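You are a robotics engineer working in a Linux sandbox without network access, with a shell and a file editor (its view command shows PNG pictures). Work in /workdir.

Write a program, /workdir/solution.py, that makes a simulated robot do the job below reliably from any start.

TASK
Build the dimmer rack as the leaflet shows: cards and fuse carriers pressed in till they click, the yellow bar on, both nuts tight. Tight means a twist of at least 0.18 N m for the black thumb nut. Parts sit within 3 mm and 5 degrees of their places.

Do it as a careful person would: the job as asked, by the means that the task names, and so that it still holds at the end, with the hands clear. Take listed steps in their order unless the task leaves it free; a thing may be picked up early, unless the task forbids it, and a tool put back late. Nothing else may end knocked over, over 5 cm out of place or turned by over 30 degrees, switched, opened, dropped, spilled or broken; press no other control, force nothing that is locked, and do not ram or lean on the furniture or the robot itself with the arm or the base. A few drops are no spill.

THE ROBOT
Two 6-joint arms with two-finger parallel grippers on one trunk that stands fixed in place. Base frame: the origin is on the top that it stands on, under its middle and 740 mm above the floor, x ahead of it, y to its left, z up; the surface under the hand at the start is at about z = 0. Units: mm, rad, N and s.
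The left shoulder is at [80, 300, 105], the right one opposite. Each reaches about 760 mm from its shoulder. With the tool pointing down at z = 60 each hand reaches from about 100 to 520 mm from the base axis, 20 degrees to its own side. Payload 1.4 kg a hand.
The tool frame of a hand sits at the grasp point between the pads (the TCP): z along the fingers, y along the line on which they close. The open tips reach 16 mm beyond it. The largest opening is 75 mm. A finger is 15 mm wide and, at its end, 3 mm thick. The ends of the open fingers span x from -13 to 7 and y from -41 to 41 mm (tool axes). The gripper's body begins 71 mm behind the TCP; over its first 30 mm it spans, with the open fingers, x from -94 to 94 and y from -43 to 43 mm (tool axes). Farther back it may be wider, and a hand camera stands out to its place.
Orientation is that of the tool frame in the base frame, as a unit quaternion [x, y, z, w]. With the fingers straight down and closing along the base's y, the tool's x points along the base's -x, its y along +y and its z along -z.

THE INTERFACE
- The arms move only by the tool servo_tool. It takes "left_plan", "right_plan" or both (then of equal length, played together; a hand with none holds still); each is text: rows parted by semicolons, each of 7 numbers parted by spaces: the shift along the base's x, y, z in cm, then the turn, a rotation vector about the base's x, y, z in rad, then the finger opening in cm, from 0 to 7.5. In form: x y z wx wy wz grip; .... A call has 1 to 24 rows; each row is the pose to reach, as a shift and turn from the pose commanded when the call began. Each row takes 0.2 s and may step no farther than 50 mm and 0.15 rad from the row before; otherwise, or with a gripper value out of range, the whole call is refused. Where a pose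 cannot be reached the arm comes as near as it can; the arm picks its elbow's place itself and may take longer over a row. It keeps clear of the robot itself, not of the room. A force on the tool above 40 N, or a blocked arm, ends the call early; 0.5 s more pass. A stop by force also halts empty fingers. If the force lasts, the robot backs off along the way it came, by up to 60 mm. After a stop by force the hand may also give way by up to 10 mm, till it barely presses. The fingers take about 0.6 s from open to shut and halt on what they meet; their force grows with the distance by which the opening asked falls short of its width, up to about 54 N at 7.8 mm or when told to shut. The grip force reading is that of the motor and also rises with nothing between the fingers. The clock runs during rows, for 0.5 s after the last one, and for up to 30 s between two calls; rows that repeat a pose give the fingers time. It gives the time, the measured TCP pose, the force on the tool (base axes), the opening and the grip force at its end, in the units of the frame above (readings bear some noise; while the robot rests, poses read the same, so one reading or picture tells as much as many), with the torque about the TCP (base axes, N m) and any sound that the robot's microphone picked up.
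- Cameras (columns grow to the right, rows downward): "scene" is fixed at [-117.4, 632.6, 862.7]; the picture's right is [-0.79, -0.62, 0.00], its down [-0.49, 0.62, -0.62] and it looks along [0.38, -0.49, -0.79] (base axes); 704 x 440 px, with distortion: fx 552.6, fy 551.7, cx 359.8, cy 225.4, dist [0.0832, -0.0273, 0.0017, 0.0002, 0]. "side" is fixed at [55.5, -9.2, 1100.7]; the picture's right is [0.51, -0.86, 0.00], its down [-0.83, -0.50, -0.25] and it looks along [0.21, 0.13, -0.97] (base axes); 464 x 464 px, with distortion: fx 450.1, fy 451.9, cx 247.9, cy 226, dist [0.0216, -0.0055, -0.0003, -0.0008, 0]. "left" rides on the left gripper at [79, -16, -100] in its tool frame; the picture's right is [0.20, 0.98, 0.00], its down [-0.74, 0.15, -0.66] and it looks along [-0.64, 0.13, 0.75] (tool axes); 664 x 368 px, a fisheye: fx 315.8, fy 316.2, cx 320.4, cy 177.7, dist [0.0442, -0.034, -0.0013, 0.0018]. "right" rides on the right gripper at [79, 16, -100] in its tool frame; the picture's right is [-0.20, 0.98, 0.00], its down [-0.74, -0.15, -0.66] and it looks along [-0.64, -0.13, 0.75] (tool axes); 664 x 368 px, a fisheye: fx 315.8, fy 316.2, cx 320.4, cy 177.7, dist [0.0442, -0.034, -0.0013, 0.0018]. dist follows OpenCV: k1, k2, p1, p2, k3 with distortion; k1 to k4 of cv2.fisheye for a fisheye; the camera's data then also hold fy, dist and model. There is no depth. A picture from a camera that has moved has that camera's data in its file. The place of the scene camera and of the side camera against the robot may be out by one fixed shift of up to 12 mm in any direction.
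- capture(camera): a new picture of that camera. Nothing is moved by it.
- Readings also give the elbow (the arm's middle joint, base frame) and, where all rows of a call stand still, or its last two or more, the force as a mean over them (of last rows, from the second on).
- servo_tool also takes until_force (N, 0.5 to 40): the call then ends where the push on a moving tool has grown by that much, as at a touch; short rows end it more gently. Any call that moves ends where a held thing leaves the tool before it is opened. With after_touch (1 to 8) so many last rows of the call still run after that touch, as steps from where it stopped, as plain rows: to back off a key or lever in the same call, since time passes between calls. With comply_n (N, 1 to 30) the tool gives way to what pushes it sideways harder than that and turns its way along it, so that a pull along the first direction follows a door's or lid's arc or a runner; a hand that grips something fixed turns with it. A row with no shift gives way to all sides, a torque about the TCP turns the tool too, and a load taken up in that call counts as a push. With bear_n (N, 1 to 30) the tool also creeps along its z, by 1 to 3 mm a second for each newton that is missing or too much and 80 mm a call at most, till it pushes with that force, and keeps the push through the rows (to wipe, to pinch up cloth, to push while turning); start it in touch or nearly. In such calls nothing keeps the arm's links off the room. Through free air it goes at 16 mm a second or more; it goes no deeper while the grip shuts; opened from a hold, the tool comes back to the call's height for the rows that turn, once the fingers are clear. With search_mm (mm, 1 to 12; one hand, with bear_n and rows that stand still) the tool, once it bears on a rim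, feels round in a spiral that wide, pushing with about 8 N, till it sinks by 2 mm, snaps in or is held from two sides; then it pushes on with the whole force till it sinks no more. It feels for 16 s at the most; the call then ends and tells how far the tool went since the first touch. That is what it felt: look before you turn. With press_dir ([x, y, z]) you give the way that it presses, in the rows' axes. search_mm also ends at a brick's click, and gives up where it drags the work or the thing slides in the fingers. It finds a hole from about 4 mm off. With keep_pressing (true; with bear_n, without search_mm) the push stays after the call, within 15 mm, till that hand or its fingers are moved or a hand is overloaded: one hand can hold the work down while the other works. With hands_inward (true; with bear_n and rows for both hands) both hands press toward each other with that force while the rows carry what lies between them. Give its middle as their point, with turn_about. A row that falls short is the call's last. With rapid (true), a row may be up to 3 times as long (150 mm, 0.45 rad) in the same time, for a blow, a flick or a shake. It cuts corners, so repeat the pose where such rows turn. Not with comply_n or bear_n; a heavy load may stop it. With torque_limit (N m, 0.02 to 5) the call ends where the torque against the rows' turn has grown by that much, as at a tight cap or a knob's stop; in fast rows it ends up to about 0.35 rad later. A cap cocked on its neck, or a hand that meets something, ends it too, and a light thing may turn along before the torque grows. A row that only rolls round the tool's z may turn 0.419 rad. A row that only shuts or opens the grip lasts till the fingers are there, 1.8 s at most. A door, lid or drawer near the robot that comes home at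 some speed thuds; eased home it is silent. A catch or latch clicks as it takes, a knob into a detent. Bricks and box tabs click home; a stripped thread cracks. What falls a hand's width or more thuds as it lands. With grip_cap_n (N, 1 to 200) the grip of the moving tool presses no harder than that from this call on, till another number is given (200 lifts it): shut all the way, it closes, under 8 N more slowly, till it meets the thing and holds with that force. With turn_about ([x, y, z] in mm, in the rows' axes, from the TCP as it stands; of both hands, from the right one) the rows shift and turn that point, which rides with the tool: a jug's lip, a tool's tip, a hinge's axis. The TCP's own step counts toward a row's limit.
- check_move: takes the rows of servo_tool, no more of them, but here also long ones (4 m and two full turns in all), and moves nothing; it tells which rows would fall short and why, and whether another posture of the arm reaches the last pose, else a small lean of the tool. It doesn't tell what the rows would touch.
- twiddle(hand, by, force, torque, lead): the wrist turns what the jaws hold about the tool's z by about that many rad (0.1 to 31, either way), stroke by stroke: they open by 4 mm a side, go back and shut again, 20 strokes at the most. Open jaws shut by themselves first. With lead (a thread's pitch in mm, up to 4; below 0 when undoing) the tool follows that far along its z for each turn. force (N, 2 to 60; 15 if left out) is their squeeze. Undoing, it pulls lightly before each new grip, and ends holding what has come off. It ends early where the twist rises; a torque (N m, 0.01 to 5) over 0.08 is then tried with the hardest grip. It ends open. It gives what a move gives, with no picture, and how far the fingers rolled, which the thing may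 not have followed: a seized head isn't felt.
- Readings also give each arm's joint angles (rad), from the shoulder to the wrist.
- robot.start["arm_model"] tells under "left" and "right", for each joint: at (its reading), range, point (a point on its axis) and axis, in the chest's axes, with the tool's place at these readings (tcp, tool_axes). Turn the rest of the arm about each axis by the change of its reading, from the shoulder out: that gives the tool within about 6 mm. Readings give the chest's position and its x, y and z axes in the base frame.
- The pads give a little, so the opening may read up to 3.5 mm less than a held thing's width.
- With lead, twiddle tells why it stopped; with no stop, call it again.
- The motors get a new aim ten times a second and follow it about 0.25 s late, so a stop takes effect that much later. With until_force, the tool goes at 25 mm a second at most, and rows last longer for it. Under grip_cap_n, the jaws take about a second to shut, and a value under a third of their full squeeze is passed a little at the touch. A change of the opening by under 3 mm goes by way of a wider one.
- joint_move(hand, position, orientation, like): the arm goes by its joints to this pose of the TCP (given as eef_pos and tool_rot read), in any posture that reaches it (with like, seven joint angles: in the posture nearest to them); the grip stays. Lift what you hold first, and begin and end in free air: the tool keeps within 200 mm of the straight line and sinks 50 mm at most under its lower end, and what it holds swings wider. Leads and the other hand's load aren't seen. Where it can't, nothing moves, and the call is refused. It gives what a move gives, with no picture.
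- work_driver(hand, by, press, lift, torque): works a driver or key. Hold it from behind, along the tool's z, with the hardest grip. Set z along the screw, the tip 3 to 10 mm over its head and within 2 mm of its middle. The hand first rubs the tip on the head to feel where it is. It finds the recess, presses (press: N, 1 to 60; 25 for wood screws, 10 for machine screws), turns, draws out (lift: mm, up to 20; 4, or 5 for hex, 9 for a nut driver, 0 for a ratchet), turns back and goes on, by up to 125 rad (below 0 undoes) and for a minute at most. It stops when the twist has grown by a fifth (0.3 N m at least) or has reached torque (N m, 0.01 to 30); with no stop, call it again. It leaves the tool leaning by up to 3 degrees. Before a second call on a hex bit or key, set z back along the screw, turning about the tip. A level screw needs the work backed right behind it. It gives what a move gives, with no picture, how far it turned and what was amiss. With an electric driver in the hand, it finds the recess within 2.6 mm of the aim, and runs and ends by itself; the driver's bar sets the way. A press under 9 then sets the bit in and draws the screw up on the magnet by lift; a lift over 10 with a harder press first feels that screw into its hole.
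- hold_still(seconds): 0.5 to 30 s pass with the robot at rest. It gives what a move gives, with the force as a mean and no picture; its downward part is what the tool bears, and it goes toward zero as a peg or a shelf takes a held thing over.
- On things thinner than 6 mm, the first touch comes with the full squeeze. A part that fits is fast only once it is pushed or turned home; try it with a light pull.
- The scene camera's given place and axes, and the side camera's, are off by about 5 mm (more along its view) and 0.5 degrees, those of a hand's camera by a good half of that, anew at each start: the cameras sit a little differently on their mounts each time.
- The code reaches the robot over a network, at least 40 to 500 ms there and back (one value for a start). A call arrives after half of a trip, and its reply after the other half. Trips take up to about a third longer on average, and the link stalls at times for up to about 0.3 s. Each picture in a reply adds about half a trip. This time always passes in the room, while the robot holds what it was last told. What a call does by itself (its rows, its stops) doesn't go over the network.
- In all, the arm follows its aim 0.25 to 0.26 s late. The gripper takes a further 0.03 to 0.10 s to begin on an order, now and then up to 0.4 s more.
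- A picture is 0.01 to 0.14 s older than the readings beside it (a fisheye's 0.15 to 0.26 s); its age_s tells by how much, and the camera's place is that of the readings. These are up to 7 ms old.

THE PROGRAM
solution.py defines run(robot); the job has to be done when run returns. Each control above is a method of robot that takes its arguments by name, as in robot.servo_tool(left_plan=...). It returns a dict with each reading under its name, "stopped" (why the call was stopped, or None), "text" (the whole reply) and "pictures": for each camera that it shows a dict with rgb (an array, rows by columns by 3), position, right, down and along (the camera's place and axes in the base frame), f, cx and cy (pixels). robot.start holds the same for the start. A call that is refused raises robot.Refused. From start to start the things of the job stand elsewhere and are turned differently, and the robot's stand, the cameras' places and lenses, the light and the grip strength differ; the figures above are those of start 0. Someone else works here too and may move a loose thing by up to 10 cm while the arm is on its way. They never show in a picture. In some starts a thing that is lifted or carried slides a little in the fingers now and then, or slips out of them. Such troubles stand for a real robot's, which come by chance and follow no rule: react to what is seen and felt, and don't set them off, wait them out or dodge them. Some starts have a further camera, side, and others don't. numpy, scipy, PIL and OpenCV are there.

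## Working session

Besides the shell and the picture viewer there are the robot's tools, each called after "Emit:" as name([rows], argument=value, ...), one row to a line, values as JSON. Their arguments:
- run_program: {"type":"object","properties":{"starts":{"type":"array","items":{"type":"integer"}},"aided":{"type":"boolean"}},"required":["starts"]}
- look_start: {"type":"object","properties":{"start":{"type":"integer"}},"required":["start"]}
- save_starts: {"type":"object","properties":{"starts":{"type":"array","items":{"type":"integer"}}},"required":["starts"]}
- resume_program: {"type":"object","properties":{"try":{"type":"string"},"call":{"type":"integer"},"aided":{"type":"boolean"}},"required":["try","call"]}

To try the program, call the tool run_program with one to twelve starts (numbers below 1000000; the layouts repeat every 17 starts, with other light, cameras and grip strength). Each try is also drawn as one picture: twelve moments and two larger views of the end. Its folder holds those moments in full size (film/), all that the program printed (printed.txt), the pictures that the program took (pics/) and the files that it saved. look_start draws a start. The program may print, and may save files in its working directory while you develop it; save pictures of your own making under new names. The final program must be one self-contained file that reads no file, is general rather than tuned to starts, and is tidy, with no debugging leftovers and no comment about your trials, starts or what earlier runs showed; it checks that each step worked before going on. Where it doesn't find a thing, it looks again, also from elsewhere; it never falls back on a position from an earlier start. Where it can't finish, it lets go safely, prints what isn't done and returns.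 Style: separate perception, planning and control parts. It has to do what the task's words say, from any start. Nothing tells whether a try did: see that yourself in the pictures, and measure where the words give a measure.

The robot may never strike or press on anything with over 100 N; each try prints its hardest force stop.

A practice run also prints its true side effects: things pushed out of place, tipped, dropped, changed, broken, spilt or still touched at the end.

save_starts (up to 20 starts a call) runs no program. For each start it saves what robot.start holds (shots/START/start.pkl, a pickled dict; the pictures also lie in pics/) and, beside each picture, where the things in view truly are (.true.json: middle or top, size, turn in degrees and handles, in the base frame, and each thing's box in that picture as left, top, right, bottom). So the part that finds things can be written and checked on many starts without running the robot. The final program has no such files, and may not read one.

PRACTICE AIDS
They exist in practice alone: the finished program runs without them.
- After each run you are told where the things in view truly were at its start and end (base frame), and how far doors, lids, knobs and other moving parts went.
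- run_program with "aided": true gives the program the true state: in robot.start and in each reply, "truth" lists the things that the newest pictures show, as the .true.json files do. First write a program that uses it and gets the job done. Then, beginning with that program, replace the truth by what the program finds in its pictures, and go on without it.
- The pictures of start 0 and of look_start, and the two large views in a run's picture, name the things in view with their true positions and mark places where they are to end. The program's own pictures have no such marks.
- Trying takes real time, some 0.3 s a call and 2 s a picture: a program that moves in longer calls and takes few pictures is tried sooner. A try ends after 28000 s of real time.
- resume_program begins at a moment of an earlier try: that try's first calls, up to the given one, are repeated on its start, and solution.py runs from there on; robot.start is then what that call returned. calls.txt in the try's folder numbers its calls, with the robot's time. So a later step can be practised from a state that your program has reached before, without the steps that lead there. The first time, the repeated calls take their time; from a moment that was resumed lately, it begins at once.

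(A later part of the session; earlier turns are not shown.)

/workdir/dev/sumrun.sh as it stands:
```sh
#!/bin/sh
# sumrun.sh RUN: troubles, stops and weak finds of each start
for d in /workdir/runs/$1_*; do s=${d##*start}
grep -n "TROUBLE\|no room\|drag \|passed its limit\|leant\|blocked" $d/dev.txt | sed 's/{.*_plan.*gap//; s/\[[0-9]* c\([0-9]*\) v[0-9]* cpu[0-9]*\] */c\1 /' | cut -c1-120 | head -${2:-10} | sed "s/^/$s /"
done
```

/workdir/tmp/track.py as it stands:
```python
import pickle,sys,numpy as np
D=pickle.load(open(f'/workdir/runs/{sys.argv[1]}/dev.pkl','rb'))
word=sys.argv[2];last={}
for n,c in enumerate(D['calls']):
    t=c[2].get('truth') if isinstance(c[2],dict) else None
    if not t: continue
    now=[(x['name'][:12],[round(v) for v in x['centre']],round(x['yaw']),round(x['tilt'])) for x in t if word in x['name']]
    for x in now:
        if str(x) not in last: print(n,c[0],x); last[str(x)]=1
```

Emit:
run_program(starts=[3414,3410,3406,3405,3408,3402,3404,3409,3411,3412,3413,3403], aided=true)

```text
start 3414: the program ran to its end; ended at 2137 s after 921 calls; force stops 0; side effects: none; picture: runs/027_start3414/film.png
truly, at the start (base frame, mm): locking bar middle [205.0, 217.0, 23.0], turned -90.0 degrees; power card middle [302.0, 285.0, 34.0], turned -168.0 degrees; triac card middle [107.0, 190.0, 61.0], turned -136.0 degrees; control card middle [415.0, -320.0, 16.0], turned -16.0 degrees; triac card middle [320.0, -226.0, 60.0], turned -90.0 degrees; triac card middle [452.0, -7.0, 19.0], turned 95.0 degrees; fuse carrier middle [114.0, -74.0, 20.0], turned 43.0 degrees; fuse carrier middle [315.0, -343.0, 28.0], turned -21.0 degrees; fuse carrier middle [126.0, -212.0, 20.0], turned 148.0 degrees; black thumb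 nut middle [164.0, -343.0, 11.0], turned -42.0 degrees; black thumb nut middle [179.0, -215.0, 16.0], turned -143.0 degrees; dimmer rack case middle [275.0, -35.0, 66.0], turned -90.0 degrees; rack kitting board middle [325.0, -35.0, 22.0], turned -90.0 degrees; leaflet middle [609.0, -54.0, 133.0], turned -86.0 degrees; scrap tray middle [195.0, 645.0, 13.0], turned -92.0 degrees; red thumb nut middle [325.0, 722.0, 83.0], turned -90.0 degrees
truly, at the end (base frame, mm): locking bar middle [257.0, -35.0, 108.0], turned -90.0 degrees; power card middle [301.0, 25.0, 72.0], turned -90.0 degrees; triac card middle [300.0, -95.0, 72.0], turned -90.0 degrees; control card middle [300.0, -35.0, 72.0], turned -90.0 degrees; triac card middle [300.0, -5.0, 72.0], turned -90.0 degrees; triac card middle [300.0, -65.0, 72.0], turned -90.0 degrees; fuse carrier middle [213.0, 15.0, 50.0], turned 34.0 degrees; fuse carrier middle [213.0, -35.0, 50.0], turned 69.0 degrees; fuse carrier middle [212.0, -85.0, 50.0], turned -64.0 degrees; black thumb nut middle [256.0, -139.0, 121.0], turned 168.0 degrees; black thumb nut middle [257.0, 69.0, 121.0], turned -111.0 degrees
The rack is built.
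calls 921 views 235 cpu 185 real 3300

start 3410: the program ran to its end; ended at 1589 s after 726 calls; force stops 0; side effects: none; picture: runs/027_start3410/film.png
truly, at the start (base frame, mm): locking bar middle [258.0, 268.0, 23.0], turned -88.0 degrees; power card middle [210.0, 183.0, 19.0], turned 12.0 degrees; triac card middle [446.0, 421.0, 17.0], turned -127.0 degrees; control card middle [197.0, -286.0, 25.0], turned -1.0 degrees; triac card middle [192.0, -110.0, 20.0], turned 63.0 degrees; triac card middle [497.0, 113.0, 20.0], turned 7.0 degrees; fuse carrier middle [228.0, -407.0, 20.0], turned 110.0 degrees; fuse carrier middle [189.0, -83.0, 8.0], turned -63.0 degrees; fuse carrier middle [447.0, -172.0, 28.0], turned 128.0 degrees; black thumb nut middle [172.0, 17.0, 8.0], turned 145.0 degrees; black thumb nut middle [299.0, -228.0, 16.0], turned 110.0 degrees; dimmer rack case middle [325.0, 15.0, 66.0], turned -90.0 degrees; rack kitting board middle [375.0, 15.0, 22.0], turned -90.0 degrees; leaflet middle [644.0, 29.0, 133.0], turned -90.0 degrees; scrap tray middle [245.0, 695.0, 13.0], turned -92.0 degrees
truly, at the end (base frame, mm): locking bar middle [307.0, 16.0, 108.0], turned -90.0 degrees; power card middle [350.0, 75.0, 72.0], turned -90.0 degrees; triac card middle [350.0, -15.0, 72.0], turned -90.0 degrees; control card middle [350.0, 15.0, 72.0], turned -90.0 degrees; triac card middle [350.0, 45.0, 72.0], turned -90.0 degrees; triac card middle [350.0, -45.0, 72.0], turned -90.0 degrees; fuse carrier middle [262.0, 65.0, 50.0], turned -120.0 degrees; fuse carrier middle [262.0, -35.0, 50.0], turned -178.0 degrees; fuse carrier middle [262.0, 15.0, 50.0], turned -166.0 degrees; black thumb nut middle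 [307.0, 119.0, 121.0], turned 108.0 degrees; black thumb nut middle [306.0, -89.0, 121.0], turned 178.0 degrees
The rack is built.
calls 726 views 176 cpu 137 real 2605

start 3406: the program ran to its end; ended at 1461 s after 682 calls; force stops 0; side effects: none; picture: runs/027_start3406/film.png
truly, at the start (base frame, mm): locking bar middle [255.0, 267.0, 23.0], turned -90.0 degrees; power card middle [512.0, 242.0, 22.0], turned 173.0 degrees; triac card middle [356.0, 319.0, 47.0], turned 117.0 degrees; control card middle [129.0, -75.0, 9.0], turned -122.0 degrees; triac card middle [274.0, -180.0, 58.0], turned -74.0 degrees; triac card middle [438.0, 342.0, 38.0], turned -153.0 degrees; fuse carrier middle [310.0, -260.0, 28.0], turned 104.0 degrees; fuse carrier middle [171.0, -239.0, 20.0], turned -4.0 degrees; fuse carrier middle [439.0, -124.0, 28.0], turned 177.0 degrees; black thumb nut middle [218.0, -242.0, 11.0], turned 179.0 degrees; black thumb nut middle [307.0, -372.0, 11.0], turned -168.0 degrees; dimmer rack case middle [325.0, 15.0, 66.0], turned -90.0 degrees; rack kitting board middle [375.0, 15.0, 22.0], turned -90.0 degrees; leaflet middle [654.0, 33.0, 133.0], turned -94.0 degrees; scrap tray middle [245.0, 695.0, 13.0], turned -92.0 degrees
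truly, at the end (base frame, mm): locking bar middle [306.0, 16.0, 108.0], turned -90.0 degrees; power card middle [350.0, 75.0, 72.0], turned -90.0 degrees; triac card middle [350.0, -45.0, 72.0], turned -90.0 degrees; control card middle [350.0, 15.0, 72.0], turned -90.0 degrees; triac card middle [350.0, 45.0, 72.0], turned -90.0 degrees; triac card middle [350.0, -15.0, 72.0], turned -90.0 degrees; fuse carrier middle [263.0, 65.0, 50.0], turned 118.0 degrees; fuse carrier middle [262.0, 15.0, 50.0], turned 88.0 degrees; fuse carrier middle [262.0, -35.0, 50.0], turned -90.0 degrees; black thumb nut middle [306.0, -89.0, 121.0], turned -174.0 degrees; black thumb nut middle [307.0, 119.0, 121.0], turned 34.0 degrees
The rack is built.
calls 682 views 163 cpu 116 real 2460

start 3405: the program ran to its end; ended at 1473 s after 668 calls; force stops 0; side effects: none; picture: runs/027_start3405/film.png
truly, at the start (base frame, mm): locking bar middle [255.0, 367.0, 23.0], turned -90.0 degrees; power card middle [377.0, 400.0, 35.0], turned -99.0 degrees; triac card middle [344.0, 473.0, 20.0], turned -82.0 degrees; control card middle [419.0, -65.0, 44.0], turned -100.0 degrees; triac card middle [175.0, -78.0, 15.0], turned 46.0 degrees; triac card middle [370.0, 304.0, 60.0], turned -90.0 degrees; fuse carrier middle [214.0, 71.0, 20.0], turned -80.0 degrees; fuse carrier middle [195.0, -277.0, 20.0], turned -143.0 degrees; fuse carrier middle [352.0, -33.0, 16.0], turned -132.0 degrees; black thumb nut middle [437.0, -190.0, 16.0], turned -26.0 degrees; black thumb nut middle [376.0, -214.0, 16.0], turned -10.0 degrees; dimmer rack case middle [325.0, 115.0, 66.0], turned -90.0 degrees; rack kitting board middle [375.0, 115.0, 22.0], turned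 -90.0 degrees; leaflet middle [661.0, 44.0, 133.0], turned -86.0 degrees
truly, at the end (base frame, mm): locking bar middle [307.0, 115.0, 108.0], turned -90.0 degrees; power card middle [350.0, 175.0, 72.0], turned -90.0 degrees; triac card middle [350.0, 55.0, 72.0], turned -90.0 degrees; control card middle [350.0, 115.0, 72.0], turned -90.0 degrees; triac card middle [350.0, 85.0, 72.0], turned -90.0 degrees; triac card middle [350.0, 145.0, 72.0], turned -90.0 degrees; fuse carrier middle [263.0, 165.0, 50.0], turned -49.0 degrees; fuse carrier middle [263.0, 115.0, 50.0], turned -135.0 degrees; fuse carrier middle [263.0, 65.0, 50.0], turned -46.0 degrees; black thumb nut middle [306.0, 11.0, 121.0], turned 36.0 degrees; black thumb nut middle [307.0, 219.0, 121.0], turned 19.0 degrees; dimmer rack case middle [325.0, 115.0, 66.0], turned -90.0 degrees
The rack is built.
calls 668 views 152 cpu 107 real 2420

start 3408: the program ran to its end; ended at 1817 s after 801 calls; force stops 0; side effects: none; picture: runs/027_start3408/film.png
truly, at the start (base frame, mm): locking bar middle [205.0, 367.0, 23.0], turned -90.0 degrees; power card middle [385.0, 304.0, 58.0], turned 126.0 degrees; triac card middle [267.0, 493.0, 19.0], turned -65.0 degrees; control card middle [139.0, -147.0, 14.0], turned 6.0 degrees; triac card middle [447.0, 26.0, 16.0], turned 169.0 degrees; triac card middle [164.0, 449.0, 28.0], turned -10.0 degrees; fuse carrier middle [253.0, -298.0, 20.0], turned 83.0 degrees; fuse carrier middle [149.0, -46.0, 8.0], turned -96.0 degrees; fuse carrier middle [203.0, -136.0, 29.0], turned -148.0 degrees; black thumb nut middle [104.0, 12.0, 8.0], turned -100.0 degrees; black thumb nut middle [96.0, -45.0, 8.0], turned -146.0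 degrees; dimmer rack case middle [275.0, 115.0, 66.0], turned -90.0 degrees; rack kitting board middle [325.0, 115.0, 22.0], turned -90.0 degrees; leaflet middle [625.0, 155.0, 133.0], turned -90.0 degrees
truly, at the end (base frame, mm): locking bar middle [256.0, 116.0, 108.0], turned -90.0 degrees; power card middle [300.0, 175.0, 72.0], turned -90.0 degrees; triac card middle [300.0, 55.0, 72.0], turned -90.0 degrees; control card middle [300.0, 115.0, 72.0], turned -90.0 degrees; triac card middle [300.0, 145.0, 72.0], turned -90.0 degrees; triac card middle [300.0, 85.0, 72.0], turned -90.0 degrees; fuse carrier middle [212.0, 165.0, 50.0], turned -177.0 degrees; fuse carrier middle [213.0, 65.0, 50.0], turned 165.0 degrees; fuse carrier middle [212.0, 115.0, 50.0], turned -31.0 degrees; black thumb nut middle [257.0, 11.0, 121.0], turned -158.0 degrees; black thumb nut middle [256.0, 219.0, 121.0], turned 139.0 degrees; dimmer rack case middle [274.0, 115.0, 66.0], turned -90.0 degrees
The rack is built.
calls 801 views 190 cpu 154 real 2896

start 3402: the program ran to its end; ended at 1645 s after 685 calls; force stops 0; side effects: none; picture: runs/027_start3402/film.png
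truly, at the start (base frame, mm): locking bar middle [255.0, 267.0, 23.0], turned -90.0 degrees; power card middle [216.0, 77.0, 31.0], turned -22.0 degrees; triac card middle [407.0, 346.0, 37.0], turned -85.0 degrees; control card middle [207.0, -129.0, 18.0], turned 16.0 degrees; triac card middle [472.0, -183.0, 20.0], turned -164.0 degrees; triac card middle [516.0, 230.0, 19.0], turned 129.0 degrees; fuse carrier middle [285.0, -377.0, 20.0], turned 73.0 degrees; fuse carrier middle [290.0, -426.0, 20.0], turned 15.0 degrees; fuse carrier middle [341.0, -385.0, 20.0], turned -118.0 degrees; black thumb nut middle [454.0, 105.0, 16.0], turned -25.0 degrees; black thumb nut middle [287.0, -139.0, 16.0], turned 27.0 degrees; dimmer rack case middle [325.0, 15.0, 66.0], turned -90.0 degrees; rack kitting board middle [375.0, 15.0, 22.0], turned -90.0 degrees; leaflet middle [668.0, 88.0, 133.0], turned -86.0 degrees; scrap tray middle [245.0, 695.0, 13.0], turned -92.0 degrees
truly, at the end (base frame, mm): locking bar middle [306.0, 16.0, 108.0], turned -90.0 degrees; power card middle [351.0, 76.0, 73.0], turned -90.0 degrees; triac card middle [350.0, 45.0, 72.0], turned -90.0 degrees; control card middle [350.0, 16.0, 72.0], turned -90.0 degrees; triac card middle [350.0, -45.0, 72.0], turned -90.0 degrees; triac card middle [350.0, -15.0, 72.0], turned -90.0 degrees; fuse carrier middle [262.0, -34.0, 50.0], turned 159.0 degrees; fuse carrier middle [263.0, 16.0, 50.0], turned 122.0 degrees; fuse carrier middle [263.0, 66.0, 50.0], turned -40.0 degrees; black thumb nut middle [307.0, 120.0, 121.0], turned -115.0 degrees; black thumb nut middle [306.0, -88.0, 121.0], turned -33.0 degrees
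The rack is built.
calls 685 views 157 cpu 100 real 2556

start 3404: the program ran to its end; ended at 2271 s after 938 calls; force stops 0; side effects: none; picture: runs/027_start3404/film.png
truly, at the start (base frame, mm): locking bar middle [255.0, 267.0, 23.0], turned -90.0 degrees; power card middle [143.0, 151.0, 12.0], turned 152.0 degrees; triac card middle [373.0, 364.0, 20.0], turned 145.0 degrees; control card middle [244.0, -359.0, 28.0], turned 42.0 degrees; triac card middle [320.0, -158.0, 39.0], turned -93.0 degrees; triac card middle [452.0, 337.0, 34.0], turned -1.0 degrees; fuse carrier middle [473.0, -68.0, 28.0], turned 173.0 degrees; fuse carrier middle [148.0, -286.0, 8.0], turned -113.0 degrees; fuse carrier middle [195.0, -214.0, 20.0], turned 90.0 degrees; black thumb nut middle [358.0, -299.0, 16.0], turned -55.0 degrees; black thumb nut middle [183.0, -59.0, 8.0], turned 43.0 degrees; dimmer rack case middle [325.0, 15.0, 66.0], turned -90.0 degrees; rack kitting board middle [375.0, 15.0, 22.0], turned -90.0 degrees; leaflet middle [652.0, -45.0, 133.0], turned -93.0 degrees
truly, at the end (base frame, mm): locking bar middle [255.0, 267.0, 23.0], turned -90.0 degrees; power card middle [351.0, 75.0, 73.0], turned -90.0 degrees; triac card middle [350.0, -15.0, 72.0], turned -90.0 degrees; control card middle [351.0, 15.0, 72.0], turned -90.0 degrees; triac card middle [351.0, -45.0, 73.0], turned -90.0 degrees; triac card middle [351.0, 45.0, 72.0], turned -90.0 degrees; fuse carrier middle [263.0, 15.0, 50.0], turned -173.0 degrees; fuse carrier middle [608.0, -313.0, 8.0], turned -178.0 degrees; fuse carrier middle [263.0, 65.0, 50.0], turned 160.0 degrees; black thumb nut middle [358.0, -299.0, 16.0], turned -55.0 degrees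; black thumb nut middle [133.0, -15.0, 8.0], turned 121.0 degrees
Not done: fuse carrier 3, the bar, nut 1, nut 2
calls 938 views 347 cpu 505 real 3272

start 3409: the program ran to its end; ended at 1516 s after 654 calls; force stops 0; side effects: none; picture: runs/027_start3409/film.png
truly, at the start (base frame, mm): locking bar middle [255.0, 167.0, 23.0], turned -90.0 degrees; power card middle [127.0, 129.0, 12.0], turned -129.0 degrees; triac card middle [354.0, 228.0, 40.0], turned -165.0 degrees; control card middle [451.0, -331.0, 35.0], turned 15.0 degrees; triac card middle [228.0, -184.0, 35.0], turned 46.0 degrees; triac card middle [238.0, -37.0, 39.0], turned 3.0 degrees; fuse carrier middle [298.0, -332.0, 28.0], turned 89.0 degrees; fuse carrier middle [361.0, -428.0, 28.0], turned -138.0 degrees; fuse carrier middle [402.0, -264.0, 28.0], turned -166.0 degrees; black thumb nut middle [422.0, -410.0, 16.0], turned -120.0 degrees; black thumb nut middle [471.0, -139.0, 16.0], turned 24.0 degrees; dimmer rack case middle [325.0, -85.0, 66.0], turned -90.0 degrees; rack kitting board middle [375.0, -85.0, 22.0], turned -90.0 degrees; leaflet middle [658.0, -115.0, 133.0], turned -85.0 degrees; scrap tray middle [245.0, 595.0, 13.0], turned -92.0 degrees; red thumb nut middle [375.0, 672.0, 83.0], turned -90.0 degrees
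truly, at the end (base frame, mm): locking bar middle [306.0, -86.0, 108.0], turned -90.0 degrees; power card middle [350.0, -25.0, 72.0], turned -90.0 degrees; triac card middle [350.0, -55.0, 72.0], turned -90.0 degrees; control card middle [350.0, -85.0, 72.0], turned -90.0 degrees; triac card middle [350.0, -145.0, 73.0], turned -90.0 degrees; triac card middle [350.0, -115.0, 72.0], turned -90.0 degrees; fuse carrier middle [262.0, -135.0, 50.0], turned -174.0 degrees; fuse carrier middle [262.0, -35.0, 50.0], turned -46.0 degrees; fuse carrier middle [262.0, -85.0, 50.0], turned -117.0 degrees; black thumb nut middle [307.0, 19.0, 121.0], turned -49.0 degrees; black thumb nut middle [306.0, -189.0, 121.0], turned -64.0 degrees
The rack is built.
calls 654 views 153 cpu 101 real 2423

start 3411: the program ran to its end; ended at 1758 s after 788 calls; force stops 0; side effects: none; picture: runs/027_start3411/film.png
truly, at the start (base frame, mm): locking bar middle [255.0, 67.0, 23.0], turned -90.0 degrees; power card middle [141.0, 141.0, 12.0], turned 111.0 degrees; triac card middle [226.0, -28.0, 25.0], turned -11.0 degrees; control card middle [146.0, -242.0, 9.0], turned -156.0 degrees; triac card middle [504.0, -360.0, 20.0], turned -22.0 degrees; triac card middle [370.0, 4.0, 60.0], turned -90.0 degrees; fuse carrier middle [274.0, -621.0, 20.0], turned 110.0 degrees; fuse carrier middle [285.0, -340.0, 28.0], turned -126.0 degrees; fuse carrier middle [176.0, -358.0, 20.0], turned -104.0 degrees; black thumb nut middle [468.0, -454.0, 16.0], turned 82.0 degrees; black thumb nut middle [350.0, -360.0, 16.0], turned -143.0 degrees; dimmer rack case middle [325.0, -185.0, 66.0], turned -90.0 degrees; rack kitting board middle [375.0, -185.0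, 22.0], turned -90.0 degrees; scrap tray middle [245.0, 495.0, 13.0], turned -92.0 degrees; red thumb nut middle [375.0, 572.0, 83.0], turned -90.0 degrees; leaflet middle [668.0, -153.0, 133.0], turned -87.0 degrees
truly, at the end (base frame, mm): locking bar middle [305.0, -185.0, 108.0], turned -90.0 degrees; power card middle [350.0, -125.0, 72.0], turned -90.0 degrees; triac card middle [350.0, -215.0, 72.0], turned -90.0 degrees; control card middle [350.0, -185.0, 73.0], turned -90.0 degrees; triac card middle [350.0, -245.0, 73.0], turned -90.0 degrees; triac card middle [350.0, -155.0, 72.0], turned -90.0 degrees; fuse carrier middle [262.0, -134.0, 50.0], turned 165.0 degrees; fuse carrier middle [262.0, -184.0, 51.0], turned 40.0 degrees; fuse carrier middle [262.0, -234.0, 50.0], turned -140.0 degrees; black thumb nut middle [306.0, -81.0, 121.0], turned 135.0 degrees; black thumb nut middle [306.0, -289.0, 121.0], turned -169.0 degrees; dimmer rack case middle [324.0, -185.0, 66.0], turned -90.0 degrees
The rack is built.
calls 788 views 175 cpu 118 real 2899

start 3412: the program ran to its end; ended at 1594 s after 703 calls; force stops 0; side effects: none; picture: runs/027_start3412/film.png
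truly, at the start (base frame, mm): locking bar middle [255.0, 267.0, 23.0], turned -90.0 degrees; power card middle [370.0, 264.0, 60.0], turned -90.0 degrees; triac card middle [478.0, 283.0, 20.0], turned 116.0 degrees; control card middle [472.0, -180.0, 16.0], turned -160.0 degrees; triac card middle [125.0, -65.0, 12.0], turned -179.0 degrees; triac card middle [333.0, 410.0, 17.0], turned -76.0 degrees; fuse carrier middle [248.0, -413.0, 20.0], turned 162.0 degrees; fuse carrier middle [330.0, -216.0, 28.0], turned -139.0 degrees; fuse carrier middle [365.0, -133.0, 28.0], turned 110.0 degrees; black thumb nut middle [159.0, -250.0, 8.0], turned -143.0 degrees; black thumb nut middle [401.0, -342.0, 16.0], turned 81.0 degrees; dimmer rack case middle [325.0, 15.0, 66.0], turned -90.0 degrees; rack kitting board middle [375.0, 15.0, 22.0], turned -90.0 degrees; leaflet middle [667.0, 21.0, 133.0], turned -88.0 degrees; scrap tray middle [245.0, 695.0, 13.0], turned -92.0 degrees
truly, at the end (base frame, mm): locking bar middle [306.0, 16.0, 108.0], turned -90.0 degrees; power card middle [350.0, 75.0, 72.0], turned -90.0 degrees; triac card middle [350.0, -45.0, 72.0], turned -90.0 degrees; control card middle [350.0, 15.0, 72.0], turned -90.0 degrees; triac card middle [350.0, 45.0, 72.0], turned -90.0 degrees; triac card middle [350.0, -15.0, 72.0], turned -90.0 degrees; fuse carrier middle [262.0, 66.0, 50.0], turned -88.0 degrees; fuse carrier middle [262.0, 16.0, 50.0], turned -128.0 degrees; fuse carrier middle [262.0, -34.0, 50.0], turned -3.0 degrees; black thumb nut middle [306.0, -88.0, 121.0], turned -94.0 degrees; black thumb nut middle [306.0, 120.0, 121.0], turned -178.0 degrees
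The rack is built.
calls 703 views 163 cpu 108 real 2435

start 3413: the program ran to its end; ended at 1601 s after 712 calls; force stops 0; side effects: none; picture: runs/027_start3413/film.png
truly, at the start (base frame, mm): locking bar middle [255.0, 167.0, 23.0], turned -90.0 degrees; power card middle [354.0, 119.0, 34.0], turned -11.0 degrees; triac card middle [358.0, 294.0, 11.0], turned -109.0 degrees; control card middle [369.0, -382.0, 16.0], turned -127.0 degrees; triac card middle [370.0, -276.0, 60.0], turned -90.0 degrees; triac card middle [169.0, -13.0, 12.0], turned -93.0 degrees; fuse carrier middle [168.0, -465.0, 20.0], turned 32.0 degrees; fuse carrier middle [271.0, -467.0, 11.0], turned -20.0 degrees; fuse carrier middle [207.0, -227.0, 20.0], turned -123.0 degrees; black thumb nut middle [114.0, -214.0, 8.0], turned 6.0 degrees; black thumb nut middle [237.0, -409.0, 16.0], turned 174.0 degrees; dimmer rack case middle [325.0, -85.0, 66.0], turned -90.0 degrees; rack kitting board middle [375.0, -85.0, 22.0], turned -90.0 degrees; leaflet middle [654.0, -128.0, 133.0], turned -92.0 degrees; scrap tray middle [245.0, 595.0, 13.0], turned -92.0 degrees; red thumb nut middle [375.0, 672.0, 83.0], turned -90.0 degrees
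truly, at the end (base frame, mm): locking bar middle [306.0, -85.0, 108.0], turned -91.0 degrees; power card middle [350.0, -25.0, 72.0], turned -90.0 degrees; triac card middle [350.0, -145.0, 72.0], turned -90.0 degrees; control card middle [350.0, -85.0, 72.0], turned -90.0 degrees; triac card middle [350.0, -55.0, 72.0], turned -90.0 degrees; triac card middle [350.0, -115.0, 72.0], turned -90.0 degrees; fuse carrier middle [262.0, -35.0, 50.0], turned 177.0 degrees; fuse carrier middle [262.0, -135.0, 50.0], turned 179.0 degrees; fuse carrier middle [262.0, -85.0, 50.0], turned -32.0 degrees; black thumb nut middle [307.0, 19.0, 121.0], turned -86.0 degrees; black thumb nut middle [306.0, -189.0, 121.0], turned 122.0 degrees; dimmer rack case middle [324.0, -85.0, 66.0], turned -90.0 degrees
The rack is built.
calls 712 views 159 cpu 113 real 2445

start 3403: the program ran to its end; ended at 1566 s after 723 calls; force stops 0; side effects: none; picture: runs/027_start3403/film.png
truly, at the start (base frame, mm): locking bar middle [255.0, 318.0, 23.0], turned -89.0 degrees; power card middle [198.0, 279.0, 24.0], turned 134.0 degrees; triac card middle [412.0, 428.0, 30.0], turned -90.0 degrees; control card middle [162.0, -250.0, 9.0], turned -178.0 degrees; triac card middle [456.0, -98.0, 38.0], turned -80.0 degrees; triac card middle [208.0, 182.0, 25.0], turned -31.0 degrees; fuse carrier middle [221.0, -346.0, 20.0], turned 154.0 degrees; fuse carrier middle [282.0, -173.0, 28.0], turned 132.0 degrees; fuse carrier middle [333.0, -256.0, 28.0], turned -136.0 degrees; black thumb nut middle [400.0, -275.0, 16.0], turned -163.0 degrees; black thumb nut middle [441.0, -9.0, 16.0], turned 58.0 degrees; dimmer rack case middle [325.0, 65.0, 66.0],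 turned -90.0 degrees; rack kitting board middle [375.0, 65.0, 22.0], turned -90.0 degrees; leaflet middle [656.0, 150.0, 133.0], turned -93.0 degrees
truly, at the end (base frame, mm): locking bar middle [305.0, 66.0, 108.0], turned -90.0 degrees; power card middle [350.0, 125.0, 73.0], turned -90.0 degrees; triac card middle [350.0, 5.0, 72.0], turned -90.0 degrees; control card middle [350.0, 65.0, 72.0], turned -90.0 degrees; triac card middle [350.0, 95.0, 72.0], turned -90.0 degrees; triac card middle [350.0, 35.0, 72.0], turned -90.0 degrees; fuse carrier middle [262.0, 15.0, 50.0], turned -99.0 degrees; fuse carrier middle [262.0, 65.0, 50.0], turned 171.0 degrees; fuse carrier middle [262.0, 115.0, 50.0], turned -81.0 degrees; black thumb nut middle [306.0, 169.0, 121.0], turned -164.0 degrees; black thumb nut middle [306.0, -39.0, 121.0], turned 61.0 degrees
The rack is built.
calls 723 views 167 cpu 128 real 2514
```

```bash
cd /workdir; dev/sumrun.sh 027 9; grep -n "route fuse\|found fuse\|TROUBLE" runs/027_start3404/dev.txt | cut -c1-250 | sed -n '7,18p'
```

```text
3404 660:c393 TROUBLE the fuse carrier has slipped out 
3404 661:c393 no room to open right 0.0 75.0
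3404 716:c445 TROUBLE a fuse carrier is nowhere to be seen 
3404 753:c480 TROUBLE a fuse carrier is nowhere to be seen 
3404 792:c517 TROUBLE a fuse carrier is nowhere to be seen 
3404 828:c551 TROUBLE a fuse carrier is nowhere to be seen 
3404 865:c586 TROUBLE a fuse carrier is nowhere to be seen 
3404 905:c624 TROUBLE a fuse carrier is nowhere to be seen 
3404 978:c678 TROUBLE no fuse carrier can be taken up 
3405 548:c333 TROUBLE the fuse carrier isn't where it was 
3405 549:c333 no room to open right 32.0 75.0
3406 233:c150 TROUBLE the triac card isn't where it was 
3408 613:c377 TROUBLE the fuse carrier isn't where it was 
3408 678:c426 TROUBLE the fuse carrier has slid in the fingers 
3409 85:c64 TROUBLE the control card has slid in the fingers 
3410 93:c88 TROUBLE a fuse carrier is nowhere to be seen 
3410 646:c410 no room to open right 22.0 75.0
3411 88:c67 TROUBLE the power card has slid in the fingers 
3411 156:c106 drag control card [-229.73  -57.38    9.14] right [ 0.  0. -1.] [13.89 78.78  0.  ]
3411 175:c118 no room to open right 0.0 75.0
3411 176:c118 no room to open right 0.0 75.0
3411 177:c118 no room to open right 0.0 75.0
3411 178:c118 no room to open right 0.0 75.0
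3411 179:c118 no room to open right 0.0 75.0
3411 180:c118 no room to open right 0.0 75.0
3411 181:c118 no room to open right 0.0 75.0
3412 230:c147 TROUBLE the triac card has slipped out 
3412 231:c147 no room to open right 0.0 75.0
3412 431:c269 no room to open left 75.0 18.0
3414 175:c118 TROUBLE the power card has slipped out 
3414 176:c118 no room to open left 0.0 75.0
3414 443:c279 TROUBLE the triac card isn't where it was 
3414 985:c606 drag nut [-159.92 -306.4    12.11] right [ 0.  0. -1.] [-13.89 -78.78   0.  ]
3414 1022:c633 drag nut [-159.5  -304.07   12.24] right [ 0.  0. -1.] [-22.98 -19.28   0.  ]
3414 1029:c637 TROUBLE the nut isn't where it was 
3414 1030:c637 no room to open right 0.0 75.0
3414 1043:c647 drag nut [-159.34 -304.01   12.24] right [ 0.  0. -1.] [-15.   -25.98   0.  ]
3414 1050:c651 TROUBLE the nut isn't where it was 
557:[998 c335 v96 cpu70]   route fuse carrier [ 97.8  -84.25  62.28] held right fit fuse carrier 2 cost 0.6 w16@[-0.  0. 32.] z[-0.   0.4 -0.9] x[-0.  -0.9 -0.4] False [-114.24   -3.4    71.11]
600:[1088 c360 v106 cpu75]   route fuse carrier [-227.22 -301.17    8.86] pick right lay fuse carrier 3 cost 6.0 w16@[ 2.  0. 31.] z[-1.  0. -0.] x[ 0.  0. -1.] False [-219.68  -44.24   19.88]
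618:[1107 c369 v108 cpu78]   route fuse carrier [-225.47 -301.51   44.8 ] held right lay fuse carrier 3 cost 4.5 w16@[ 3.  1. 31.] z[-1.  0. -0.] x[ 0.  0. -1.] False [  58.51 -344.54   29.14]
632:[1122 c377 v110 cpu80]   route fuse carrier [  66.73 -337.51   16.17] pick right fit fuse carrier 3 cost 2.4 w16@[ 1.  0. 33.] z[-0.6  0.  -0.8] x[-0.8  0.   0.6] False [-119.06  -48.11   70.52]
657:[1144 c391 v114 cpu82]   route fuse carrier [  65.84 -336.05   53.73] held right fit fuse carrier 3 cost 0.8 w16@[ 1.  0. 33.] z[-0.6 -0.  -0.8] x[-0.8  0.   0.6] False [-119.46  -48.39   70.48]
660:[1151 c393 v114 cpu82] TROUBLE the fuse carrier has slipped out 
716:[1307 c445 v137 cpu123] TROUBLE a fuse carrier is nowhere to be seen 
753:[1445 c480 v153 cpu156] TROUBLE a fuse carrier is nowhere to be seen 
792:[1581 c517 v169 cpu183] TROUBLE a fuse carrier is nowhere to be seen 
828:[1708 c551 v185 cpu214] TROUBLE a fuse carrier is nowhere to be seen 
865:[1846 c586 v201 cpu250] TROUBLE a fuse carrier is nowhere to be seen 
905:[2035 c624 v217 cpu277] TROUBLE a fuse carrier is nowhere to be seen 
```

```bash
cd /workdir && sed -n '618,661p' runs/027_start3404/dev.txt | grep -v "look \|centre\|settle\|CHECK" | cut -c1-200; python3 tmp/track.py 027_start3404 "fuse" | awk '$1>365' | head -40 | cut -c1-90 | tail -22;  grep -n "found\|TROUBLE\|drag" runs/027_start3404/dev.txt | sed -n '19,30p' | cut -c1-130
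```

```text
[1107 c369 v108 cpu78]   route fuse carrier [-225.47 -301.51   44.8 ] held right lay fuse carrier 3 cost 4.5 w16@[ 3.  1. 31.] z[-1.  0. -0.] x[ 0.  0. -1.] False [  58.51 -344.54   29.14]
[1112 c370 v108 cpu78]     servo_tool right {'right_plan': 21} t 735.2 F [-1.3, 0.27, -0.37] Mz 0.05 gap 14.5 49.6  
[1113 c371 v109 cpu78]       locate fuse carrier gain 1.21 share 0.73 cells 298 by [-0.03  0.88 -1.89  0.15 -0.28 -0.15]
[1115 c372 v109 cpu78]     servo_tool right {'right_plan': 5, 'until_force': 8} t 737.6 F [0.7, -1.0, -0.2] Mz -0.02 gap 14.5 50.3  
[1116 c373 v109 cpu78]     servo_tool right {'right_plan': 3} t 738.7 F [0.4, -0.3, 0.0] Mz -0.01 gap 14.5 49.4  
[1117 c374 v109 cpu78]     servo_tool right {'right_plan': 5, 'until_force': 8} t 740.3 F [-0.1, -0.4, 1.9] Mz 0.02 gap 14.5 50.2  
[1118 c375 v109 cpu78]     servo_tool right {'right_plan': 2} t 741.5 F [-0.36, 0.37, 0.44] Mz 0.04 gap 32.5 0.0  
[1119 c376 v109 cpu78]     servo_tool right {'right_plan': 6} t 743.3 F [0.0, -0.1, -0.6] Mz 0.0 gap 32.5 0.1  
[1120 c377 v110 cpu78]       locate fuse carrier gain 1.41 share 0.72 cells 328 by [-0.13 -3.68  0.71  0.51 -0.11 -0.29]
[1122 c377 v110 cpu80]   route fuse carrier [  66.73 -337.51   16.17] pick right fit fuse carrier 3 cost 2.4 w16@[ 1.  0. 33.] z[-0.6  0.  -0.8] x[-0.8  0.   0.6] False [-119.06  -48.11   70.52]
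[1125 c378 v110 cpu80]     servo_tool right {'right_plan': 24} t 750.0 F [0.7, 0.2, -0.1] Mz 0.01 gap 32.5 0.1  
[1125 c379 v110 cpu80]     servo_tool right {'right_plan': 5} t 751.6 F [0.01, 0.25, 0.11] Mz 0.02 gap 32.5 0.0  
[1127 c380 v111 cpu80]       locate fuse carrier gain 1.49 share 0.69 cells 274 by [ 0.58  0.16 -0.29 -0.33 -0.18  0.08]
[1128 c380 v111 cpu80]       strays [('nut', np.float32(2.21), 193), ('fuse carrier', np.float32(1.49), 274)]
[1129 c381 v111 cpu80]     servo_tool right {'right_plan': 4, 'until_force': 12} t 754.1 F [0.5, -0.3, 0.4] Mz 0.01 gap 32.5 0.1  
[1130 c382 v111 cpu80]     servo_tool right {'right_plan': 3} t 755.3 F [0.5, -0.3, -0.4] Mz -0.01 gap 32.5 0.1  
[1131 c383 v111 cpu80]     servo_tool right {'right_plan': 6, 'until_force': 12} t 757.0 F [0.2, -0.1, 1.2] Mz -0.03 gap 32.5 0.0  
[1131 c384 v111 cpu80]     servo_tool right {'right_plan': 3} t 758.2 F [1.8, -0.3, 0.7] Mz 0.01 gap 32.5 0.2  
[1133 c385 v111 cpu80]     servo_tool right {'right_plan': 2} t 759.4 F [0.04, -0.4, 0.18] Mz 0.01 gap 14.2 49.6  
[1133 c385 v111 cpu80]       gripped fuse carrier width 16.0 gap 14.2 off [-0.27  0.46  0.29 -0.16 -0.13  0.19]
[1134 c386 v111 cpu80]     servo_tool right {'right_plan': 6} t 761.2 F [1.0, 0.1, -0.9] Mz 0.0 gap 14.2 49.2  
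[1136 c387 v112 cpu80]       locate fuse carrier gain 0.34 share 0.48 cells 268 by [ 0.77  0.42 -0.42 -0.12  0.37 -0.04]
[1138 c388 v112 cpu81]     servo_tool left {'left_plan': 14} t 765.0 F [-1.81, 2.1, -0.6] Mz -0.01 gap 74.8 0.1  
[1141 c390 v113 cpu81]     servo_tool left {'left_plan': 6} t 767.0 F [0.97, -1.61, 0.34] Mz 0.05 gap 74.8 0.1  
[1143 c391 v114 cpu81]       locate fuse carrier gain 1.49 share 0.74 cells 206 by [ 0.14 -0.3  -0.24  0.2  -0.89  0.14]
[1144 c391 v114 cpu82]   route fuse carrier [  65.84 -336.05   53.73] held right fit fuse carrier 3 cost 0.8 w16@[ 1.  0. 33.] z[-0.6 -0.  -0.8] x[-0.8  0.   0.6] False [-119.46  -48.39   70.48]
[1148 c392 v114 cpu82]     servo_tool left {'left_plan': 22} t 773.2 F [0.08, -0.64, 0.48] Mz 0.03 gap 74.8 0.2  
[1151 c393 v114 cpu82]     servo_tool right {'right_plan': 24} t 776.0 F [-0.3, 0.2, -0.2] Mz 0.0 gap 0.0 33.3 stopped in row 9 (right hand): the held thing left the tool; the commanded pose is now th
[1151 c393 v114 cpu82] TROUBLE the fuse carrier has slipped out 
[1152 c393 v114 cpu82]       no room to open right 0.0 75.0
367 servo_tool ('fuse carrier', [150, -286, 45], -113, 90)
369 servo_tool ('fuse carrier', [437, -318, 54], 157, 87)
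371 servo_tool ('fuse carrier', [438, -321, 23], 157, 87)
372 servo_tool ('fuse carrier', [438, -320, 22], 156, 87)
373 servo_tool ('fuse carrier', [438, -320, 16], 156, 87)
374 servo_tool ('fuse carrier', [442, -322, 16], 156, 90)
384 servo_tool ('fuse carrier', [441, -322, 18], 157, 90)
385 servo_tool ('fuse carrier', [441, -321, 54], 157, 90)
386 capture ('fuse carrier', [440, -321, 54], 157, 90)
387 servo_tool ('fuse carrier', [441, -321, 54], 156, 89)
392 servo_tool ('fuse carrier', [608, -313, 8], -178, 90)
944:[2197 c661 v233 cpu306]    found fuse carrier [-289.24 -343.52   34.38] tilt 115 gain 1.48 share 0.67
978:[2260 c678 v237 cpu316] TROUBLE no fuse carrier can be taken up 
987:[2280 c684 v239 cpu319] TROUBLE no fuse carrier can be taken up 
996:[2302 c690 v242 cpu323] TROUBLE no fuse carrier can be taken up 
1004:[2323 c696 v245 cpu328] TROUBLE no fuse carrier can be taken up 
1052:[2507 c742 v264 cpu359] TROUBLE a fuse carrier is nowhere to be seen 
1054:[2508 c742 v264 cpu361] TROUBLE no fuse carrier can be taken up 
1063:[2540 c750 v267 cpu365] TROUBLE no fuse carrier can be taken up 
1070:[2560 c756 v270 cpu369] TROUBLE no fuse carrier can be taken up 
1077:[2575 c762 v273 cpu372] TROUBLE no fuse carrier can be taken up 
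1125:[2737 c807 v292 cpu409] TROUBLE a fuse carrier is nowhere to be seen 
1127:[2738 c807 v292 cpu410] TROUBLE no fuse carrier can be taken up 
```

```bash
cd /workdir && sed -n '156,200p' runs/027_start3411/dev.txt | grep -v "look \|centre\|CHECK" | uniq -f 4 | cut -c1-170; grep -n "def touch" -A36 src/i_handle.py | grep -v "# DEV"| cut -d- -f2- | cut -c1-130; sed -n '/^def plan_touch/,/^def plan_strokes/p' src/f_plan2.py | cut -c1-130
```

```text
[390 c106 v32 cpu36]   drag control card [-229.73  -57.38    9.14] right [ 0.  0. -1.] [13.89 78.78  0.  ]
[391 c107 v32 cpu36]     servo_tool right {'right_plan': 2} t 257.4 F [0.57, 0.44, 0.27] Mz 0.0 gap 0.0 38.8  
[394 c108 v32 cpu36]     servo_tool left {'left_plan': 16} t 261.3 F [0.15, -0.4, -0.66] Mz 0.02 gap 75.0 0.1  
[397 c109 v32 cpu36]     servo_tool right {'right_plan': 10} t 264.1 F [0.43, 0.74, 0.02] Mz 0.01 gap 0.0 39.4  
[399 c110 v33 cpu36]       locate control card gain 2.47 share 0.90 cells 4350 by [-0.03  0.2  -0.32 -0.53 -0.21 -0.3 ]
[399 c110 v33 cpu36]       strays [('control card', np.float32(2.47), 4351), ('fuse carrier', np.float32(0.0), 0)]
[401 c111 v33 cpu36]     servo_tool right {'right_plan': 5, 'until_force': 10} t 266.5 F [0.1, 1.2, 0.3] Mz -0.01 gap 0.0 38.7  
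[401 c111 v33 cpu36]          settle [ 0.31 -1.02  1.97]
[402 c112 v33 cpu36]     servo_tool right {'right_plan': 3} t 267.9 F [0.2, -0.9, 0.6] Mz 0.02 gap 0.0 38.7  
[402 c112 v33 cpu36]          settle [-0.96 -0.33  0.27]
[403 c113 v33 cpu36]     servo_tool right {'right_plan': 3} t 269.2 F [0.1, 0.2, 0.4] Mz -0.02 gap 0.0 38.7  
[403 c113 v33 cpu36]          settle [0.15 0.67 0.1 ]
[405 c114 v33 cpu36]     servo_tool right {'right_plan': 5} t 270.9 F [0.5, 0.1, 3.4] Mz 0.01 gap 0.0 38.5  
[406 c115 v33 cpu36]     servo_tool right {'right_plan': 5} t 272.7 F [-0.55, -0.91, 7.63] Mz 0.01 gap 0.0 38.8  
[411 c116 v33 cpu36]     servo_tool right {'right_plan': 23} t 278.0 F [0.7, -0.7, 0.7] Mz 0.02 gap 0.0 39.0  
[411 c116 v33 cpu36]       dragged [14.25 73.51 -5.39] [13.89 78.78  0.  ] F [ 0.7 -0.7  0.7] ('contr', [146.0, -232.0, 9.0], -156.0, 81)
[413 c117 v33 cpu36]     servo_tool right {'right_plan': 5} t 279.7 F [-0.3, 0.12, 0.23] Mz -0.01 gap 0.0 38.9  
[415 c118 v33 cpu36]     servo_tool right {'right_plan': 6} t 281.6 F [-0.2, 0.2, -0.8] Mz 0.0 gap 0.0 38.8  
[415 c118 v33 cpu36]       no room to open right 0.0 75.0
[426 c118 v33 cpu47]       hidden control card
[426 c118 v33 cpu48]   route control card [-214.17   16.4     9.29] pick left pass the control card in slot 3 cost 4.0 w2@[-43.  10.  79.] z[ 0.3 -1.   0. ] x[-1.  -0.3  
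[435 c119 v33 cpu48]     servo_tool left {'left_plan': 2} t 294.8 F [-0.03, 0.15, -0.64] Mz -0.01 gap 17.9 0.1  
[438 c120 v33 cpu48]     servo_tool right {'right_plan': 14} t 298.3 F [-0.11, 0.49, -0.86] Mz -0.01 gap 0.0 38.6  
[441 c121 v33 cpu48]     servo_tool left {'left_plan': 19} t 302.9 F [0.12, -0.23, 0.12] Mz 0.02 gap 17.9 0.1  
[444 c122 v34 cpu48]       locate control card gain -1.52 share 0.08 cells 2398 by [ 0.04  0.05  0.04 -0.02  0.03  0.  ]
[444 c122 v34 cpu48] TROUBLE the control card isn't where it was 
[446 c123 v34 cpu48]     servo_tool left {'left_plan': 2} t 305.1 F [-0.12, 1.35, -0.25] Mz 0.01 gap 75.0 0.0  
[449 c124 v34 cpu48]     servo_tool left {'left_plan': 22} t 310.4 F [0.63, -0.73, 0.31] Mz -0.02 gap 75.0 0.1  
[454 c126 v35 cpu49]     servo_tool left {'left_plan': 10} t 313.8 F [-0.37, 0.03, 0.47] Mz 0.02 gap 75.0 0.0  
[463 c128 v36 cpu49]     servo_tool left {'left_plan': 24} t 320.1 F [-1.6, 3.1, -1.5] Mz 0.02 gap 75.0 0.1  
[464 c129 v36 cpu49]     servo_tool left {'left_plan': 2} t 321.3 F [-0.45, 1.04, -0.4] Mz 0.04 gap 75.0 0.0  
149:    def touch(self, arm, part, tool):
        """Sets the shut fingertips on a part."""
        before = self.scene.middle_of(part)
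        self.travel_to(arm, moved(tool, TOUCH_RISE * EZ), 0.0)
        self.recheck(arm, part)
        tool = moved(tool, self.scene.middle_of(part) - before)
        arm.line(moved(tool, 5 * EZ), 40.0, until_force=10)
        arm.settle(moved(tool, 5 * EZ))
        arm.line(moved(tool, -2 * EZ), 15.0)

    def drag(self, part, hand, tool, slide):
        """Slides a part along the bench under the fingertips."""
        arm = self.arms[hand]
        part.drags += 1
        self.touch(arm, part, tool)
        arm.push(DRAG_FORCE)
        start = arm.tool[:3, 3]
        arm.line(moved(arm.aimed_tool, slide), 20.0)
        arm.push(0.0)
        part.T = moved(part.T, (arm.tool[:3, 3] - start) * (1, 1, 0))
        arm.line(moved(arm.aimed_tool, TOUCH_RISE * EZ), 40.0)
        self.review(self.scene.middle_of(part))
def plan_touch(models, part, slides, slide_costs, obstacles):
    """The best way to set a hand's shut fingertips on top of a part and to make one of some slides with it:
    the hand, its tool's pose and the slide. None if there is no way."""
    above = apply(part.T, part.body.middle) + 200 * EZ
    top = above - cast([(part.body, part.T)], above, -EZ[None])[0][0] * EZ
    leans = np.r_[[(0, 0, 0)], np.concatenate([lean * axis_turn(2, fan(0, 315, 45)) @ EX for lean in fan(12, 48, 12)])]
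    turns = (rot(leans)[:, None] @ axis_turn(2, fan(0, 340, 20)) @ frame(-EZ, EY)).reshape(-1, 3, 3)
    tools, options = pose(turns, top) @ backed(REACH), []
    for hand, model in models.items():
        balls = gripper_balls(hand, 0.0)
        shank = balls[balls[:, 2] < 0]
        free = tools[(model.joints(tools)[1] > 0.025)
                     & (ball_clearance(apply(tools, shank[:, :3]), shank[:, 3], [(part.body, part.T)], 5.0) > 2)]
        for slide, slide_cost in zip(slides, slide_costs):
            cost = slide_cost + 8 * (1 + free[:, 2, 2])
            for offset in (0 * slide, TOUCH_RISE * EZ, slide / 2, slide, slide + TOUCH_RISE * EZ):
                live = np.isfinite(cost)
                q, margin = model.joints(moved(free[live], offset))
                cost[live] += 0.3 * (strain(margin) + squeeze(arm_clearance(model, q, balls, obstacles, 15.0)))
            options += [(cost[k], hand, free[k], slide) for k in cheapest(cost, 1)]
    return min(options, key=lambda option: option[0])[1:] if options else None


def plan_drag(models, part, obstacles):
    """A touch that slides a lying part to where it can be picked up."""
    grips, points = GRIPS[part.kind], apply(part.T, OUTLINES[part.kind]) + 4 * EZ
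    slides = np.concatenate([far * axis_turn(2, fan(0, 340, 20)) @ EX for far in (30, 55, 80)])
    swept = np.concatenate([points + share * slides[:, None] for share in (0.3, 0.65, 1.0, 1.2)], axis=1)
    slides = slides[ball_clearance(swept, np.zeros(swept.shape[1]), obstacles, 5.0) > 1]
    costs = np.array([min(Choices(model, grips, moved(part.T, slide)[None], grips.cost, obstacles).by_place[0]
                          for model in models.values()) + np.linalg.norm(slide) / 200 for slide in slides])
    best = cheapest(costs, 8)
    return plan_touch(models, part, slides[best], costs[best], obstacles)


def plan_strokes(models, place, obstacles):
```

```bash
cd /workdir && grep -n "found nut\|route nut\|drag \|TROUBLE" runs/027_start3414/dev.txt | cut -c1-135 | tail -16; python3 tmp/track.py 027_start3414 "black" | awk '$1<700' | grep -v "25[5-8], " | cut -c1-80 | tail -22 | paste - - 
```

```text
1043:[2181 c647 v171 cpu116]   drag nut [-159.34 -304.01   12.24] right [ 0.  0. -1.] [-15.   -25.98   0.  ]
1050:[2196 c651 v172 cpu116] TROUBLE the nut isn't where it was 
1065:[2235 c661 v175 cpu120]   drag nut [-161.64 -304.8    11.41] right [ 0.  0. -1.] [-13.89 -78.78   0.  ]
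1104:[2329 c692 v183 cpu128]    found nut [-160.72 -304.78   12.71] tilt 168 gain 2.20 share 0.64
1106:[2331 c692 v183 cpu130]   drag nut [-160.72 -304.78   12.71] right [ 0.  0. -1.] [-13.89 -78.78   0.  ]
1144:[2423 c721 v191 cpu138]    found nut [-160.97 -305.08   11.62] tilt 172 gain 2.08 share 0.66
1146:[2425 c721 v191 cpu139]   drag nut [-160.97 -305.08   11.62] right [ 0.  0. -1.] [ -9.55 -54.16   0.  ]
1152:[2439 c724 v192 cpu140] TROUBLE the nut isn't where it was 
1166:[2471 c733 v195 cpu144]   drag nut [-159.64 -304.33   10.36] right [ 0.  0. -1.] [ -9.55 -54.16   0.  ]
1201:[2561 c761 v203 cpu152]    found nut [-159.84 -304.18    8.96] tilt 27 gain 1.99 share 0.72
1203:[2562 c761 v203 cpu154]   drag nut [-159.84 -304.18    8.96] right [ 0.  0. -1.] [ -9.55 -54.16   0.  ]
1253:[2710 c804 v219 cpu176]    found nut [-160.34 -307.97   11.22] tilt 48 gain 1.83 share 0.90
1255:[2712 c804 v219 cpu177]   route nut [-160.34 -307.97   11.22] pick right lay nut 2 cost 5.1 w26@[ 1.  0. 11.] z[-0.7  0.  -0.7] x[
1278:[2746 c816 v221 cpu179]   route nut [-159.75 -306.68   48.01] held right lay nut 2 cost 3.3 w26@[-1.  0. 12.] z[-0.7  0.2 -0.7] x[
1291:[2776 c824 v223 cpu180]   route nut [ -25.33 -343.08   15.89] pick right fit nut 2 cost 1.0 w26@[-0.  0. 10.] z[-0.3  0.  -1. ] x[
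1307:[2800 c832 v225 cpu181]   route nut [ -26.17 -341.51   52.03] held right fit nut 2 cost 0.3 w26@[ 1. -0. 11.] z[-0.3  0.1 -1. ] x[
0 servo_tool ('black thumb ', [164, -343, 11], -42, 49)	0 servo_tool ('black thumb ', [179, -215, 16], -143, 0)
500 servo_tool ('black thumb ', [179, -215, 16], -143, 2)	501 servo_tool ('black thumb ', [179, -216, 55], -142, 2)
503 servo_tool ('black thumb ', [259, 66, 142], -79, 2)	611 servo_tool ('black thumb ', [166, -340, 11], -29, 39)
613 servo_tool ('black thumb ', [165, -339, 11], -25, 43)	666 servo_tool ('black thumb ', [166, -339, 11], -23, 38)
667 servo_tool ('black thumb ', [166, -339, 10], -23, 38)	
```

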